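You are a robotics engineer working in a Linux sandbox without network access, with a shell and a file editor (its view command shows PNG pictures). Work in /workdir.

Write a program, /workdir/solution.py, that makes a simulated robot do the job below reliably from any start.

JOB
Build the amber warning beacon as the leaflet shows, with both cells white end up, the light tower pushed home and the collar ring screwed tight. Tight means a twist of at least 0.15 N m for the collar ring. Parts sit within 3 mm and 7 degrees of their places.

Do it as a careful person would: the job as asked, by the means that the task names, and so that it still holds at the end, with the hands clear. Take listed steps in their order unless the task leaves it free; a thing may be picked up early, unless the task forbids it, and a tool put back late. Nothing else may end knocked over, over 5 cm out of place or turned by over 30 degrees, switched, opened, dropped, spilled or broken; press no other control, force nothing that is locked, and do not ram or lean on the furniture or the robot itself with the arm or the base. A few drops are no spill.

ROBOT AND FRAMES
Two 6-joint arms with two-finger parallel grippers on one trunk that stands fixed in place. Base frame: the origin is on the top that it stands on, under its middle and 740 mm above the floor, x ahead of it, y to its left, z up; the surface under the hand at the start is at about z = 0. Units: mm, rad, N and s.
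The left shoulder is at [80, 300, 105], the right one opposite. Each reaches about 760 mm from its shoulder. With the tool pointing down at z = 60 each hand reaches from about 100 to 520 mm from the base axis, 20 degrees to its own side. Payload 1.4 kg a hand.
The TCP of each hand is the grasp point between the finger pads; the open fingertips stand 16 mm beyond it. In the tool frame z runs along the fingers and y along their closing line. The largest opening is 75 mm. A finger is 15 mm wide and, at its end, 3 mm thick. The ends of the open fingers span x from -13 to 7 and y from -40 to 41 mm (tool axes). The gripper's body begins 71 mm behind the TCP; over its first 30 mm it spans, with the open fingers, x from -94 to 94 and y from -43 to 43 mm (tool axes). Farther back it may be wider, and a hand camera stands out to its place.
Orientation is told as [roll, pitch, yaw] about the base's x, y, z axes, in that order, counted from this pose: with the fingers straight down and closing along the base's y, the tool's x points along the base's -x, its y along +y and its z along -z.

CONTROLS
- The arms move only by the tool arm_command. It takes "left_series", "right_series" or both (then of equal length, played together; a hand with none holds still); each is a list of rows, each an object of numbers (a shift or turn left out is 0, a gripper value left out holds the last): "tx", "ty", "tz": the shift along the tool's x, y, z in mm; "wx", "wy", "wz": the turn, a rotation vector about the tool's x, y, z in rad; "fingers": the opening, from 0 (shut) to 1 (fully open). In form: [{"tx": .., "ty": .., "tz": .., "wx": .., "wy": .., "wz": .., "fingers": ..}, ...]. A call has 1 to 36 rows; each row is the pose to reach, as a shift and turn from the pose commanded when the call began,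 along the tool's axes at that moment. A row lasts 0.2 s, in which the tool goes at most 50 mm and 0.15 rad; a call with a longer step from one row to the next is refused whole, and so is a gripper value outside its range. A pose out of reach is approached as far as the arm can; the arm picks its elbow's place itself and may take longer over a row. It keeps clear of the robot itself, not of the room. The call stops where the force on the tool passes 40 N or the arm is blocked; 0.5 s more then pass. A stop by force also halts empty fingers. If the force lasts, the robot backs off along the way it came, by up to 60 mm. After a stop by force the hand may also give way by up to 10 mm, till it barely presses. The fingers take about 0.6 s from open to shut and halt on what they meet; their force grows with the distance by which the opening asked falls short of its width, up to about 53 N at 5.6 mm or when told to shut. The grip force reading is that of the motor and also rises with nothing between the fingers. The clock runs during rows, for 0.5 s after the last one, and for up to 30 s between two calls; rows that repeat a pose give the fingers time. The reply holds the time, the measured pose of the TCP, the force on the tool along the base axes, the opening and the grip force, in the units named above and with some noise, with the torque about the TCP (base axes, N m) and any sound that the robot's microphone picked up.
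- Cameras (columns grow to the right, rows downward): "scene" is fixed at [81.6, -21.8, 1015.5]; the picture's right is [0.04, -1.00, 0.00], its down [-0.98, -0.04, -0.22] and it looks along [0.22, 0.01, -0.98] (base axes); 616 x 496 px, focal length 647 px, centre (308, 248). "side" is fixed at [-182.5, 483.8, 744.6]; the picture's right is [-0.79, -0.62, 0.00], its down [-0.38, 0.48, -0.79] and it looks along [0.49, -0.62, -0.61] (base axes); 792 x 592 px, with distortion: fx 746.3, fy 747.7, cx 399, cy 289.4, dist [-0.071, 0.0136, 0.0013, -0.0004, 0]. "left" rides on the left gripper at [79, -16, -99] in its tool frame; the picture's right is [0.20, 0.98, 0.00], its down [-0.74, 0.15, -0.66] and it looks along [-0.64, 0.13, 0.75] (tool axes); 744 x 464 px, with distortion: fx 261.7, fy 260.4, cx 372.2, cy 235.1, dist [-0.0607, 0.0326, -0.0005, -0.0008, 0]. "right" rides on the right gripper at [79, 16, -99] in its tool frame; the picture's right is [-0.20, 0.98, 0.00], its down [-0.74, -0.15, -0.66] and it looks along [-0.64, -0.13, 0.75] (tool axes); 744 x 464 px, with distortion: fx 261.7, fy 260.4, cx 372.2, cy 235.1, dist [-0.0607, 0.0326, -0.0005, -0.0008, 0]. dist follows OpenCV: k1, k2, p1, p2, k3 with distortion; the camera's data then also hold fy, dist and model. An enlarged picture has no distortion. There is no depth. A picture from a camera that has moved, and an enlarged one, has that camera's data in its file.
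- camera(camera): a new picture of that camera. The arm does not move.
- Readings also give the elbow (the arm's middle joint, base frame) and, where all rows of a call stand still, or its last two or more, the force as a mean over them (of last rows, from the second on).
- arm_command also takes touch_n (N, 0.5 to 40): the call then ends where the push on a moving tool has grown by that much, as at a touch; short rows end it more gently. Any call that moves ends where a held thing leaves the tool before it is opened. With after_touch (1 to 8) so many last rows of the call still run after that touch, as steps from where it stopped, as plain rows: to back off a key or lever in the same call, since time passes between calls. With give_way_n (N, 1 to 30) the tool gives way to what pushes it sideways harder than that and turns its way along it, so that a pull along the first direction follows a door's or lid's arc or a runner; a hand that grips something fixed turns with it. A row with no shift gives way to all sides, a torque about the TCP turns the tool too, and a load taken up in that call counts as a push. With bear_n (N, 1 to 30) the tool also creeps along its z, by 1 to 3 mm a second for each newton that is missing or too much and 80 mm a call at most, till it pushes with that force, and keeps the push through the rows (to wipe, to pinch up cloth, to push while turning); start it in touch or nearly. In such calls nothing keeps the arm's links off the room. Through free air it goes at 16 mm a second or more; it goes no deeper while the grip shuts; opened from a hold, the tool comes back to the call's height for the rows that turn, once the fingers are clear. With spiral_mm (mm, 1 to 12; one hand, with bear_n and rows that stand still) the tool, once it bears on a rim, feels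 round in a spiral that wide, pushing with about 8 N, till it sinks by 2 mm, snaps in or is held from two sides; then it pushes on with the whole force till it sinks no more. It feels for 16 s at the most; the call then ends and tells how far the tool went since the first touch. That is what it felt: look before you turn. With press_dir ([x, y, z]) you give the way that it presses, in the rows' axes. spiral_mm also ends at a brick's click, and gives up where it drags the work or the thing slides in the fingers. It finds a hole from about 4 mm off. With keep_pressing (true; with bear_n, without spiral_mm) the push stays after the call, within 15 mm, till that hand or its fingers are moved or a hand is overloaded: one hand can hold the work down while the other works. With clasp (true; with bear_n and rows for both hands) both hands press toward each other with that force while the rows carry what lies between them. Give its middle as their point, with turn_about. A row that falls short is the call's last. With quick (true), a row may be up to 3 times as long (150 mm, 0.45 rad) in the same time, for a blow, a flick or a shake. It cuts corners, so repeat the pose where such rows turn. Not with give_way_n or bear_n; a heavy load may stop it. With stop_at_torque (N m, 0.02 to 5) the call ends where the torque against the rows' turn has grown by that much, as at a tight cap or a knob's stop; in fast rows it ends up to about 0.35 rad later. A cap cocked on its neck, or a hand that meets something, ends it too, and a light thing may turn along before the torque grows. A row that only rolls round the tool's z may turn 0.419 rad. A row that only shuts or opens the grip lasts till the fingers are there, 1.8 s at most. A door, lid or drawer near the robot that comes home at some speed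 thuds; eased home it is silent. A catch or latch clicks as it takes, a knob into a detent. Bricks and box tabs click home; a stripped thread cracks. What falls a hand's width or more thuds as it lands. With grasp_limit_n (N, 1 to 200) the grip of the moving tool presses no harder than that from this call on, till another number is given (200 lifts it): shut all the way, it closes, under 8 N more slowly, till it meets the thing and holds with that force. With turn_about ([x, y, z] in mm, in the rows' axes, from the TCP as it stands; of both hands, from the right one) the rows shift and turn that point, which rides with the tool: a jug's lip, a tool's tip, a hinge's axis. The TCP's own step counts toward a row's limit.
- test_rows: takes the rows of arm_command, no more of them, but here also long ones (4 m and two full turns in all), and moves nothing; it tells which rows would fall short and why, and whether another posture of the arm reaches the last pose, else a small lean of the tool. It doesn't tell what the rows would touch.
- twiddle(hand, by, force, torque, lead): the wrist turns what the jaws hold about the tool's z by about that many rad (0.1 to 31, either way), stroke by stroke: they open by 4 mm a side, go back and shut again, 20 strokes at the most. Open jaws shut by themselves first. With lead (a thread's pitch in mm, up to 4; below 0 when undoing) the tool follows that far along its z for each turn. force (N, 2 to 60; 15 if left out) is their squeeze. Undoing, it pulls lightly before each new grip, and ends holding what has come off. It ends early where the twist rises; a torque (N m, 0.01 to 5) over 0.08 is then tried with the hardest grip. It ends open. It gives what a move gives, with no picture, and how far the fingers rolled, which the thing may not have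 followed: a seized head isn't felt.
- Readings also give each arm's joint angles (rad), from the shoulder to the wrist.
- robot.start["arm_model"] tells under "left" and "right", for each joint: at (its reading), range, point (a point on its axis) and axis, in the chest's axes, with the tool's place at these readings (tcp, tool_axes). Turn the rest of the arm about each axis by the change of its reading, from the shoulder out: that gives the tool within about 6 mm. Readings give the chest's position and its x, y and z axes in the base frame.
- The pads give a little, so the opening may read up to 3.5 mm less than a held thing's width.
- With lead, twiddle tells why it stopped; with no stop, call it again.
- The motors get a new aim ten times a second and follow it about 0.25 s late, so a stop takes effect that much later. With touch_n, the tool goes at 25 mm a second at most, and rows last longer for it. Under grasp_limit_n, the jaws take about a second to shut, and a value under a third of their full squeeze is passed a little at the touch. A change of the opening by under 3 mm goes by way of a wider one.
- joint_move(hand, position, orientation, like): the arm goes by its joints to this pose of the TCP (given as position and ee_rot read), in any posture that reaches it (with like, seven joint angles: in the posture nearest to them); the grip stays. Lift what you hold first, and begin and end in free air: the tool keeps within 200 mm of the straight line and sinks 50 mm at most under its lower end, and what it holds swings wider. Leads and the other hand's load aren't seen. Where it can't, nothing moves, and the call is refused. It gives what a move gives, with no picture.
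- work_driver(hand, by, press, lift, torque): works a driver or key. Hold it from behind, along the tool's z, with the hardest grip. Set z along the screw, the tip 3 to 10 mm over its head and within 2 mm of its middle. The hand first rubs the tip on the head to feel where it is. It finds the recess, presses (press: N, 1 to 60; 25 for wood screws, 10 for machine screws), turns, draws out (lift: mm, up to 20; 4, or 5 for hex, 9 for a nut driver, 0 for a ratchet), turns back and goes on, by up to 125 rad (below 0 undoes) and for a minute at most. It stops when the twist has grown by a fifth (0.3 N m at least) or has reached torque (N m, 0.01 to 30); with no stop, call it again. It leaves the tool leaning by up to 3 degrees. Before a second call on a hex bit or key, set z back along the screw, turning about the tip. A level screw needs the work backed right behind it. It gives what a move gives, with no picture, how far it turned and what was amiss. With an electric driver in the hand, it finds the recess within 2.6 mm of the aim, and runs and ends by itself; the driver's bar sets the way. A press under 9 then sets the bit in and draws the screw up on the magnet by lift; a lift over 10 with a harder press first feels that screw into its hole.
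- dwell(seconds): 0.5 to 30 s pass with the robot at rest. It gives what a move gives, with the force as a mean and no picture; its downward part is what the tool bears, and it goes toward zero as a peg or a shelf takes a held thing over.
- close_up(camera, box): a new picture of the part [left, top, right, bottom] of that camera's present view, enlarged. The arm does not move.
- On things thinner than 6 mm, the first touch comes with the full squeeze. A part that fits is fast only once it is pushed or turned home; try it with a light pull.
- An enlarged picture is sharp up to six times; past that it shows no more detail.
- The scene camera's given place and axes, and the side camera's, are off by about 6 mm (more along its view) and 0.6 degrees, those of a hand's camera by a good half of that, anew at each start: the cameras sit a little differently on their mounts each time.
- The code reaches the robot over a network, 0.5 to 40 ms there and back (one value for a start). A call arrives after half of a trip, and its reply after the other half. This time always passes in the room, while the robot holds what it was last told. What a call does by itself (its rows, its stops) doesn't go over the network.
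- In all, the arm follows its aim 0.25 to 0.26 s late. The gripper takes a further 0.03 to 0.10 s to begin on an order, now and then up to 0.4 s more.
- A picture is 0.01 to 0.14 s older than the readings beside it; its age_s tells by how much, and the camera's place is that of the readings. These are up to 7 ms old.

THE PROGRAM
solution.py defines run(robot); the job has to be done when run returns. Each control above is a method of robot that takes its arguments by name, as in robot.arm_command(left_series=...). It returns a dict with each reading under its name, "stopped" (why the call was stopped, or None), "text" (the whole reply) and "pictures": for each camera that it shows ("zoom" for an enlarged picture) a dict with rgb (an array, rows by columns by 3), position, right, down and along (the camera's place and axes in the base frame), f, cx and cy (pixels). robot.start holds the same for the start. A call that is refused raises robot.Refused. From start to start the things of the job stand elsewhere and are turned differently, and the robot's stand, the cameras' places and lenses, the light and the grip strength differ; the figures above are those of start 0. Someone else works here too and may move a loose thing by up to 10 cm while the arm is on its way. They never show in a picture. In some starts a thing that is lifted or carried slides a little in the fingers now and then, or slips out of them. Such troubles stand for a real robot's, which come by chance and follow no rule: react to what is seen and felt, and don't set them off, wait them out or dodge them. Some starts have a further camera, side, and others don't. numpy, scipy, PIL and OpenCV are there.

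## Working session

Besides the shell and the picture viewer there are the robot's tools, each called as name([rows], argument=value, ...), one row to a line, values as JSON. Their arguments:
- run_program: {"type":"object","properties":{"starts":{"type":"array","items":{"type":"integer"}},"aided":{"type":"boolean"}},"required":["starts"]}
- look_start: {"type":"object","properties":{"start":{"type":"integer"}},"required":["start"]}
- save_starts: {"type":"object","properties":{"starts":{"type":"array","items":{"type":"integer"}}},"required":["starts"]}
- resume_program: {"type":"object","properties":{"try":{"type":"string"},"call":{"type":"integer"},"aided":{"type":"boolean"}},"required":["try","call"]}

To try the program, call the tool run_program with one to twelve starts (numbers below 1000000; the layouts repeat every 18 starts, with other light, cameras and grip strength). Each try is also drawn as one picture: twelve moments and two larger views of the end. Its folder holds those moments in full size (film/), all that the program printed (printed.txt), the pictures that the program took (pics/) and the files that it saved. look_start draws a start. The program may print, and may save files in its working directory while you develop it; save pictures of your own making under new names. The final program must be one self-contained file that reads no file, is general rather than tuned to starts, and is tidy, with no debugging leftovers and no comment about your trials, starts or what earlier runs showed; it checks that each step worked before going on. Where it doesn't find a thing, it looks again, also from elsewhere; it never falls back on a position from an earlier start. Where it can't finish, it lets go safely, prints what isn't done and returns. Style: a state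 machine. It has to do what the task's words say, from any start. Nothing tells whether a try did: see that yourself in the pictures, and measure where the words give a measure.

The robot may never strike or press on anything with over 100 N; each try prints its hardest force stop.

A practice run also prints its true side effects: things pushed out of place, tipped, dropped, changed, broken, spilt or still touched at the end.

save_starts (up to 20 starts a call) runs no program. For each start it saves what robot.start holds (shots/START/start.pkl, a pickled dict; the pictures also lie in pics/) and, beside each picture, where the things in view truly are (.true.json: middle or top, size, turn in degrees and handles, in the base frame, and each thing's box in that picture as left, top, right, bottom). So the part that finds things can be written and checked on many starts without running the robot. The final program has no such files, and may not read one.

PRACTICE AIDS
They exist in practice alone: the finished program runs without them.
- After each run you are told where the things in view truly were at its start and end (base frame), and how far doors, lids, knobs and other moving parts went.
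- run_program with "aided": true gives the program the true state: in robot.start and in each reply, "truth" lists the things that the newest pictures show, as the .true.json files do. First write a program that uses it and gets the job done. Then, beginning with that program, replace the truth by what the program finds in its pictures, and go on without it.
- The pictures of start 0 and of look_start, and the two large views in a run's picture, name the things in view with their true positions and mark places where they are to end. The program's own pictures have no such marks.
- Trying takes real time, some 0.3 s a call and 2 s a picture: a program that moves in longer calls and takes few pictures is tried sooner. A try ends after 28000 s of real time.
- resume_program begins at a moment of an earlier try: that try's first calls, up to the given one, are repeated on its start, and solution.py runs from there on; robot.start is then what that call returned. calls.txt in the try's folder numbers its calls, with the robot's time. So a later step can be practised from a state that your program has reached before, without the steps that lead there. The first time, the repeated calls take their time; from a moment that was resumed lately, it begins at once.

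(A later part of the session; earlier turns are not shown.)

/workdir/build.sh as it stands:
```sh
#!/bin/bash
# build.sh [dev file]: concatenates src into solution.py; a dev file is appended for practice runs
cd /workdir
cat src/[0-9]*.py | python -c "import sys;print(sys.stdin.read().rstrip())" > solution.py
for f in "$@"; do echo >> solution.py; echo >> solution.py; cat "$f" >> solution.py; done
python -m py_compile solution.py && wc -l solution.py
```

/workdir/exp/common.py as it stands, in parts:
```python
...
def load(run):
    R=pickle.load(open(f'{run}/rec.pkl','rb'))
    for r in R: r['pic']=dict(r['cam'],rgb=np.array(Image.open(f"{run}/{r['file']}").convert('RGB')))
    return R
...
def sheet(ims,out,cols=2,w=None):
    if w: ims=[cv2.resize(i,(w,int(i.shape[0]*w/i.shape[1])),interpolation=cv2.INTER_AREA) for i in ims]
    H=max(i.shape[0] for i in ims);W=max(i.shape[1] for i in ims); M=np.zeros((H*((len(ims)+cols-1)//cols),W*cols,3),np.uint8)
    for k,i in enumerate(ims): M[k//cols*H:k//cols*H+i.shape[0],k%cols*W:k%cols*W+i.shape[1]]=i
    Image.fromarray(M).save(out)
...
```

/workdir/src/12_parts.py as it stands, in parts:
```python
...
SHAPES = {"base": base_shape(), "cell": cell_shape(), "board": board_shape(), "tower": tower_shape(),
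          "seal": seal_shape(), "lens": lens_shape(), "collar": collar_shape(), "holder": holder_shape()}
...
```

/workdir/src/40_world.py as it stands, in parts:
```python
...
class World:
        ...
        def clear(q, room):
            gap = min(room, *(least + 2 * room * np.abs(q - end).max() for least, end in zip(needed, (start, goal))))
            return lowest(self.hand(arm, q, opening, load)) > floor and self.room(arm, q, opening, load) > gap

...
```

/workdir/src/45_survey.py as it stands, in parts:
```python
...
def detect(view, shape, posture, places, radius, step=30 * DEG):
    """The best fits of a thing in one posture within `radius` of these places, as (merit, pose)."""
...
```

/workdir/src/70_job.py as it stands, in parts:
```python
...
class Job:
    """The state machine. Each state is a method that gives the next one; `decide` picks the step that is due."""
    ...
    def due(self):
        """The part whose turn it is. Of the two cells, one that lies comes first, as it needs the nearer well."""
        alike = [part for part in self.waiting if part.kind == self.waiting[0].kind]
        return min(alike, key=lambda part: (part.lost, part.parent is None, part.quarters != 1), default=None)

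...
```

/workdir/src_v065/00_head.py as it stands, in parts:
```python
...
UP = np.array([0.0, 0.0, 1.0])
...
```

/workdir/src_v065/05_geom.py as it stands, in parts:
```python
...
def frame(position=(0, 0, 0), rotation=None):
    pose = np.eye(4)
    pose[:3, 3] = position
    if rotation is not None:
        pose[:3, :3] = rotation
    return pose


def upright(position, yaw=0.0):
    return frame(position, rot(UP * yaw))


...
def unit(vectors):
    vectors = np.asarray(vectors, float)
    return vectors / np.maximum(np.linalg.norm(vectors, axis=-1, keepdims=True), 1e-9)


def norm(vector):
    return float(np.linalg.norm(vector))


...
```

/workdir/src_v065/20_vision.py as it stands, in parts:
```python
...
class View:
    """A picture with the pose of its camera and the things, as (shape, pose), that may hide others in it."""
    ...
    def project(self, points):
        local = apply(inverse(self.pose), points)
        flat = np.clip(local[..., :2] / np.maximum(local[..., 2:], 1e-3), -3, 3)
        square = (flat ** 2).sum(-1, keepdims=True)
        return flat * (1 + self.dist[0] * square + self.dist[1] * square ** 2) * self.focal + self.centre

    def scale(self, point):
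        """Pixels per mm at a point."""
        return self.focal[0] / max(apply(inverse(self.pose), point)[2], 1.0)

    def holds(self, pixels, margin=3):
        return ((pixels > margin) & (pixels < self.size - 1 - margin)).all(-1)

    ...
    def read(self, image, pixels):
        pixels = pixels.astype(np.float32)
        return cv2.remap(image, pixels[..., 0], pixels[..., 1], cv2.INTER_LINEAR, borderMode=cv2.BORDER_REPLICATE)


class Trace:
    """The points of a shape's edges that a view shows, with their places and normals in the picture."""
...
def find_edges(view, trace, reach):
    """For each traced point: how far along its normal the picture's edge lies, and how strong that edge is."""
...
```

```bash
cd /workdir; python - <<'EOF'
import glob,re,collections,ast
M=collections.defaultdict(list)
for run in sorted(r for n in ('046','058','062','065') for r in glob.glob(f'runs/{n}_start*')):
    L=open(run+'/log.txt').read().split('== MEASURE')[0].split('\n'); S=[l for l in L if ' scan ' in l]
    for l in S:
        for f in ast.literal_eval(l.split('found ')[1].split(' lost')[0]): M[f[0]].append(f[3])
    if len(S)>3: print(run[5:],len(S),S[2].split('lost')[1],'last',S[-1].split('] ',1)[1][:150])
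import numpy as np
for k,v in M.items(): print(k,len(v),np.percentile(v,[0,10,25,50]).round(2))
EOF
```

```text
046_start172 4  ['tower', 'holder'] last scan scene cpu 16 found [('tower', 356, -445, 0.59)] lost ['holder']
046_start175 4  ['cell', 'holder'] last scan side cpu 2 found [('cell', 68, 50, 0.57)] lost ['holder']
046_start178 4  ['cell', 'holder'] last scan side cpu 10 found [('cell', 335, 80, 0.5)] lost ['holder']
058_start182 5  ['cell', 'board', 'holder'] last scan side cpu 12 found [('cell', 468, -158, 0.57), ('board', 348, -93, 0.58)] lost ['holder']
058_start186 5  ['cell', 'collar', 'holder'] last scan side cpu 1 found [('cell', 395, -16, 0.6)] lost ['holder']
058_start190 7  ['collar', 'holder'] last scan side cpu 4 found [('collar', 404, -427, 0.67)] lost ['holder']
062_start194 4  ['collar', 'holder'] last scan side cpu 4 found [('collar', 301, -329, 0.51)] lost ['holder']
062_start198 4  ['cell', 'collar', 'holder'] last scan side cpu 4 found [('cell', 170, 0, 0.56), ('collar', 267, -201, 0.77)] lost ['holder']
062_start199 7  ['cell', 'holder'] last scan right cpu 11 found [] lost ['cell', 'holder']
062_start200 4  ['cell', 'lens', 'holder'] last scan scene cpu 2 found [('cell', 151, -492, 0.56), ('lens', 271, -421, 0.56)] lost ['holder']
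062_start202 5  ['cell', 'collar', 'holder'] last scan side cpu 7 found [('cell', 398, -283, 0.5), ('collar', 391, -341, 0.39)] lost ['holder']
062_start203 4  ['collar', 'holder'] last scan side cpu 5 found [('collar', 171, -34, 0.36)] lost ['holder']
062_start205 4  ['collar', 'holder'] last scan side cpu 5 found [('collar', 287, -287, 0.38)] lost ['holder']
065_start206 4  ['cell', 'holder'] last scan side cpu 2 found [('cell', 418, -46, 0.51)] lost ['holder']
065_start208 10  ['collar', 'holder'] last scan right cpu 1 found [] lost ['collar', 'holder']
065_start216 4  ['cell', 'holder'] last scan side cpu 1 found [('cell', 157, -9, 0.57)] lost ['holder']
065_start217 4  ['cell', 'collar', 'holder'] last scan side cpu 4 found [('cell', 69, -51, 0.58), ('collar', 190, -312, 0.75)] lost ['holder']
base 48 [0.39 0.46 0.52 0.57]
cell 95 [0.33 0.35 0.46 0.54]
board 48 [0.34 0.37 0.58 0.64]
tower 48 [0.34 0.45 0.54 0.62]
seal 48 [0.61 0.71 0.77 0.81]
lens 48 [0.4  0.45 0.48 0.59]
collar 47 [0.33 0.37 0.43 0.57]
```

```bash
cd /workdir && cat > exp/t_cell.py <<'EOF'
exec(open('/workdir/exp/common.py').read())
ims=[]
for run,P in (('046_start178',(335,80)),('058_start182',(468,-158)),('058_start186',(395,-16)),('062_start202',(398,-283)),('065_start206',(418,-46)),('062_start198',(170,0)),('065_start216',(157,-9)),('046_start175',(68,50))):
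    P=np.array([*P,0.]); fs=sorted(glob.glob(f'runs/{run}/pics/*_zoom.json'),key=lambda f:int(os.path.basename(f).split('_')[0]))[:30]; best=None; eye=json.load(open(f'runs/{run}/pics/000_scene.json'))['position']
    for f in fs:
        d=json.load(open(f))
        if norm(np.array(d['position'])-eye)>1: continue
        v=View(dict(d,rgb=np.array(Image.open(f[:-5]+'.png').convert('RGB'))))
        if not v.holds(v.project(P),30): continue
        r=max(detect(v,SHAPES['cell'],frame(),[P],25),key=first,default=(0,upright(P)))
        if best is None or r[0]>best[0]: best=(*r,v)
    if best is None: print(run,'not in a zoom'); continue
    m,p,v=best; print(run,round(m,2),p[:2,3].round(),'elev %.2f'%unit(v.eye-P)[2],'scale %.1f'%v.scale(P))
    u=v.project(p[:3,3]+UP*13).astype(int); h=40
    raw=np.pad(v.rgb.astype(np.uint8),((h,h),(h,h),(0,0)))[u[1]:u[1]+2*h,u[0]:u[0]+2*h]; im=cv2.resize(raw,None,fx=4,fy=4,interpolation=cv2.INTER_CUBIC)
    t=Trace(v,SHAPES['cell'],p); g,s=find_edges(v,t,2)
    for px,gg,ss in zip(t.pixels,g,s): cv2.circle(im,tuple(((px-u+h+.5)*4).astype(int).tolist()),2,(0,255,0) if abs(gg)<1.2 and ss>.12 else (255,0,255),-1)
    ims.append(im)
sheet(ims,'pics/m1.png',4)
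EOF
python exp/t_cell.py
```

```text
046_start178 0 [335.  80.] elev 0.95 scale 1.8
058_start182 0.23 [ 453. -149.] elev 1.00 scale 1.8
058_start186 0.6 [390.   7.] elev 0.92 scale 1.8
062_start202 0.27 [ 396. -287.] elev 0.99 scale 1.8
065_start206 0.28 [423. -62.] elev 0.99 scale 1.8
062_start198 0.29 [160.   9.] elev 0.99 scale 1.8
065_start216 0.32 [147.  -8.] elev 0.99 scale 1.8
046_start175 0.3 [64. 43.] elev 1.00 scale 1.8
```

View /workdir/pics/m1.png

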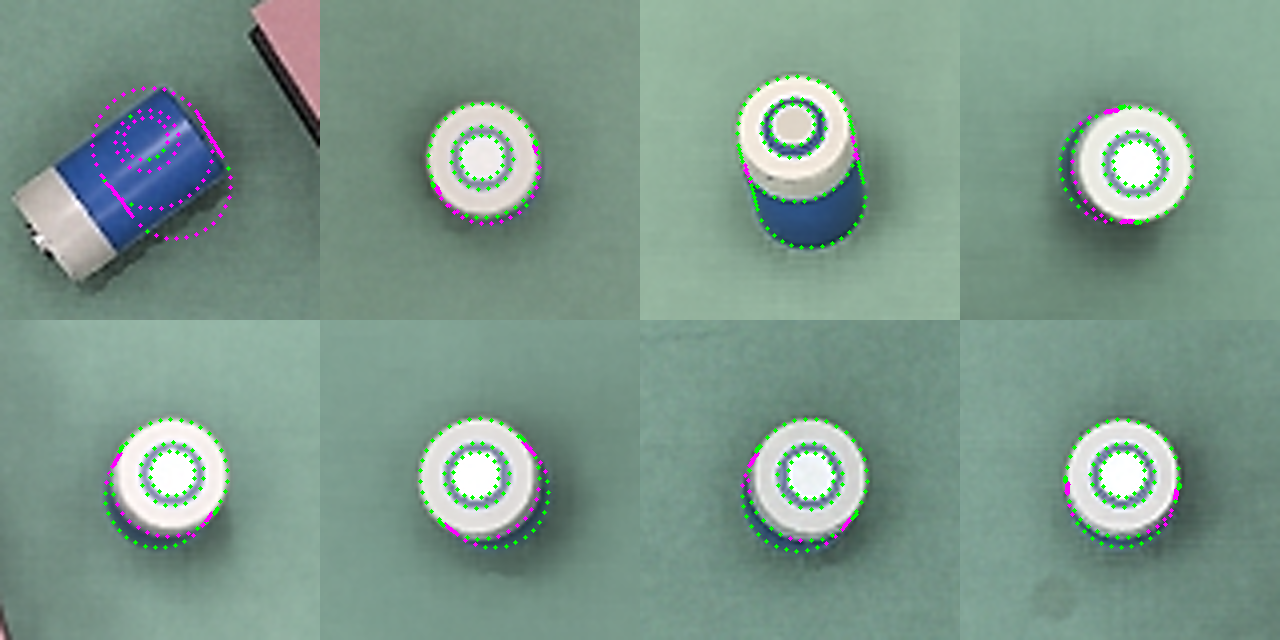

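```bash
cd /workdir; cat > exp/r1.py <<'EOF'
RESUME='/workdir/runs/065_start216/state_167.pkl'
_undump=undump
def undump(p,l):
    J=_undump(p,l); J.setbacks.clear(); J.visits.clear(); J.sited=False
    for part in J.world.parts: part.shape=SHAPES[part.kind]
    return J
_check=Job.check
def check(self):
    r=_check(self)
    if self.due.kind=='board': return None
    return r
Job.check=check
EOF
./build.sh exp/dev.py exp/r1.py; cat exp/dry_a.txt | cut -c1-250 | tail -n +11
```

```text
2766 solution.py
11 2 cpu 103 base 250,-210,55 base>250,-210 cell(0,-24)>280,-90 cell(0,-35) tower(0,-35) |
12 2 cpu 64 base 235,-135,-166 base>235,-135 tower(1,12)>370,-345 tower(0,-30) |
```

resume_program(try="065_start216", call=167, aided=true)

```text
start 216: the program ran to its end; ended at 408 s after 69 calls; force stops 0; side effects: none; picture: runs/067_start216/film.png
truly, at the start (base frame, mm): beacon base middle [424.0, -110.0, 37.0], turned 5.0 degrees; blue cell middle [445.0, -30.0, 14.0], turned -137.0 degrees; blue cell middle [162.0, -1.0, 14.0], turned 59.0 degrees; round flasher board middle [424.0, 112.0, 6.0], turned -21.0 degrees; seal ring middle [268.0, 46.0, 27.0], turned 92.0 degrees; amber lens middle [313.0, -100.0, 31.0], turned 10.0 degrees; light tower middle [394.0, -206.0, 7.0], turned 144.0 degrees; collar ring middle [260.0, -204.0, 10.0], turned -178.0 degrees; flasher board middle [416.0, 314.0, 21.0], turned -90.0 degrees; flasher board middle [372.0, 314.0, 21.0], turned -90.0 degrees; flasher board middle [416.0, 266.0, 21.0], turned -90.0 degrees; flasher board middle [372.0, 266.0, 21.0], turned -90.0 degrees; parts holder middle [393.0, 290.0, 10.0], turned -90.0 degrees; red lens middle [388.0, 410.0, 22.0], turned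 -94.0 degrees; speaker middle [273.0, 290.0, 9.0], turned 90.0 degrees; light bar base middle [273.0, 455.0, 16.0], turned -90.0 degrees
truly, at the end (base frame, mm): beacon base middle [338.0, -176.0, 37.0], turned -127.0 degrees; blue cell middle [344.0, -168.0, 52.0], turned -122.0 degrees; blue cell middle [333.0, -183.0, 52.0], turned 108.0 degrees; round flasher board middle [424.0, 112.0, 6.0], turned -21.0 degrees; seal ring middle [268.0, 46.0, 27.0], turned 92.0 degrees; amber lens middle [313.0, -100.0, 31.0], turned 10.0 degrees; light tower middle [394.0, -206.0, 7.0], turned 144.0 degrees; collar ring middle [260.0, -204.0, 10.0], turned -178.0 degrees; light bar base middle [273.0, 455.0, 16.0], turned -90.0 degrees; speaker middle [273.0, 290.0, 9.0], turned 90.0 degrees; red lens middle [388.0, 410.0, 22.0], turned -94.0 degrees; flasher board middle [372.0, 314.0, 21.0], turned -90.0 degrees; flasher board middle [372.0, 266.0, 21.0], turned -90.0 degrees; parts holder middle [393.0, 290.0, 10.0], turned -90.0 degrees; flasher board middle [416.0, 314.0, 21.0], turned -90.0 degrees; parts holder middle [306.0, 47.0, 15.0], turned -88.0 degrees
fetch: the right hand did not get there: stopped in row 1 (right hand): the held thing left the tool; the commanded pose is now the measured one
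```

```bash
cd /workdir && grep -v "   arm " runs/067_start216/log.txt | grep -v "look " | cut -c1-170 | head -70; grep -B6 -A3 "left the tool" runs/067_start216/log.txt | head -24 | cut -c1-200
```

```text
[167 0s] STATE 167 site
[167 0s] == SITE cell
[167 0s] SITE 
[167 0s] site => ('right', [2.09, 0.0], 'skew 0', 0.0, '[ 324.9 -180.8    0. ] yaw -125.8 tilt 0.0') cpu 67.3
[167 0s] PICK right base 
[179 337s] PUT_DOWN right 
[187 348s] STATE 187 fetch
[187 348s] == FETCH cell
[187 348s] DIRECT cell
[187 348s] direct => (np.float64(8.46), ('left', [1, 30], 'skew 0', 10, False)) cpu 1.3
[187 348s] STAGED cell
[187 348s] staged => ('right', [0, 12], 'skew 13', 0.0, '[130.   15.    7.7] yaw -40.5 tilt 90.0') cpu 0.8
[187 348s] PICK right cell 
[202 367s] PUT_DOWN right 
[205 375s] !! SETBACK fetch the right hand did not get there: stopped in row 1 (right hand): the held thing left the tool; the commanded pose is now the measured one | gl
[205 375s] == RECOVER cell
[208 378s] == MEASURE cell
[208 378s] INSPECT cell
[210 381s] STATE 210 fetch
[210 381s] == FETCH cell
[210 381s] DIRECT cell
[210 381s] direct => (np.float64(1.67), ('right', 0, 'skew 0', 7, False)) cpu 1.1
[210 381s] PICK right cell 
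[222 392s] STATE 222 fit
[222 392s] == FIT cell
[222 392s] INSERT right cell 7
[223 396s] ALIGN right cell 26 1.5
[224 396s]   off cell away -0.04 side 0.46 h 26.69 [-0.   0.2 -0.4]
[225 398s] ENTER right cell 18 14.799999999999997
[225 398s] ALIGN right cell 18 0.45 
[226 398s]   off cell away -0.59 side -0.27 h 19.38 [-0.   0.  -0.1]
[228 400s]   off cell away 0.12 side 0.18 h 19.21 [ 0.5  0.  -0.2]
[230 402s]   off cell away -0.36 side -0.38 h 9.38 [ 0.3 -0.1 -0.1]
[234 407s] STATE 234 check
[234 407s] == CHECK cell
[234 407s] INSPECT base cell
[236 408s] END cpu 84
[201 367s]    arm r 4  F [-0.3, -1.2, -0.3] T [0.0, -0.02, -0.07] w 14.5 15.5  
[202 367s] look cell q 0.72 n 41 moved [ 1.59 -1.2  -0.53] [-0.4 -0.8 -0.9] sd [2.2 1.3 2.5] -> [84.7 57.8 30.3] yaw -118.0 tilt 91.3
[202 367s] PUT_DOWN right 
[203 374s]    arm r 29  F [-1.0, 0.2, 0.0] T [-0.01, -0.04, -0.04] w 14.7 0.0  
[204 374s] look cell q 0.18 n 11 moved [-0.22  5.16  0.13] [-0.6  0.5  0.6] sd [1.7 1.9 2.5] -> [130.3  21.   33.7] yaw -39.9 tilt 89.0
[204 374s] look cell q 0.24 n 17 moved [ 5.58  0.87 -1.27] [-0.5 11.9 -4.5] sd [4. 4. 4.] -> [135.8  21.8  32.5] yaw -52.3 tilt 80.7
[205 375s]    arm r 2  F [0.2, -0.5, 0.0] T [0.03, 0.01, -0.01] w 0.0 40.6 stopped in row 1 (right hand): the held thing left the tool; the commanded pose is now the measured one stopped in row 1 (rig
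[205 375s] !! SETBACK fetch the right hand did not get there: stopped in row 1 (right hand): the held thing left the tool; the commanded pose is now the measured one | glide:845 < put_down:2106 < g:26
[205 375s] == RECOVER cell
[206 376s]    arm r 2  F [0.3, -0.2, -1.1] T [-0.01, -0.01, 0.02] w 19.1 0.1  
[207 377s]    arm r 1 {'grasp_limit_n': 200} F [0.2, -0.6, -0.5] T [0.02, -0.01, -0.01] w 19.1 0.2  
```

```bash
cd /workdir && ./build.sh exp/dev.py && wc -l solution.py && tail -5 exp/dry_a.txt && pgrep -af python | head; python -c "import ast;ast.parse(open('solution.py').read())"; cat sm.sh; tail -30 exp/dev.py
```

```text
2752 solution.py
2752 solution.py
13 2 cpu 70 base 265,-105,13 base>265,-105 L:cell-12 tower(0,-35) |
14 2 cpu 44 base 220,-45,27 base>220,-45 tower(1,0)>310,-30 tower(0,-30) |
15 2 cpu 59 base 295,-195,174 base>295,-195 tower(0,-35) |
16 2 cpu 80 base 252,-111,-102 cell(0,-30) tower(0,12)>370,-285 tower(0,-35) |
17 2 cpu 47 base 159,-75,41 tower(0,-35) |
#!/bin/bash
# sm.sh run: setbacks and ends of all starts of a run
for d in $(ls -d runs/$1_start* | sort -t t -k3 -n); do k=${d##*start}; echo "--- $k (layout $((k%18))) $(tail -1 $d/log.txt | cut -c1-60) $(grep -o 'tighten => .\{5\}' $d/log.txt | tail -1) $(tail -1 $d/printed.txt | cut -c1-70)"; grep 'SETBACK\|Error' $d/log.txt | sed 's/!! SETBACK//; s/ < g:[0-9]*//g' | cut -c1-${2:-150} | head -${3:-8}; done
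_scan = Survey.scan
def scan(self, camera, wide, marked, thorough):
    t0 = time.process_time(); before = self.lost(); _scan(self, camera, wide, marked, thorough)
    if before: log('scan', camera, 'cpu %.0f' % (time.process_time() - t0), 'found', [(p.kind, *p.middle[:2].round().astype(int).tolist(), max([round(float(f[0]), 2) for f in self.finds if f[1] == p.kind and norm(middle_of(p.shape, f[2]) - p.middle) < 5], default=0)) for p in before if not p.lost], 'lost', [p.kind for p in self.world.parts if p.lost])
Survey.scan = scan
def state(name):
    f = getattr(Job, name)
    def g(self):
        if name in ('site', 'fetch', 'fit', 'screw', 'tighten', 'search', 'check', 'unseat', 'settle', 'right'): dump(self, name)
        log('==', name.upper(), self.due and self.due.kind)
        try: return f(self)
        except Setback as e: log('!! SETBACK', name, e, '|', ' < '.join('%s:%d' % (fr.name, fr.lineno) for fr in traceback.extract_tb(e.__traceback__)[::-1][:4])); raise
    g.__name__ = name; setattr(Job, name, g)
for n in ('search', 'measure', 'site', 'fetch', 'set_aside', 'fit', 'check', 'screw', 'tighten', 'recover', 'finish', 'settle', 'unseat', 'right', 'make_room', 'level'): state(n)
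_target = Hands.target
def target(self, arm, part):
    t = _target(self, arm, part); e = twist_to(t, part.pose); ax = unit((part.pose[:3, 3] - arm.camera[:3, 3]) * [1, 1, 0])
    log('  off %s away %.2f side %.2f h %.2f' % (part.kind, e[:3] @ ax, e[:3] @ np.cross(UP, ax), e[2]), (e[3:] / DEG).round(1)); return t
Hands.target = target
Part.disturbed = False; Planner.cramped = set()
RESUME = None
def run(robot):
    try:
        if RESUME:
            job = undump(RESUME, Link(Counting(robot))); job.begin = job.decide
            job.hands.link.reply = {**job.saved_reply, **job.hands.link.reply}
        else: job = Job(Counting(robot))
        job.run()
    except Exception: log(traceback.format_exc()); print(traceback.format_exc()[-600:])
    pickle.dump(DEV['rec'], open('rec.pkl', 'wb')); log('END cpu %.0f' % time.process_time())
```

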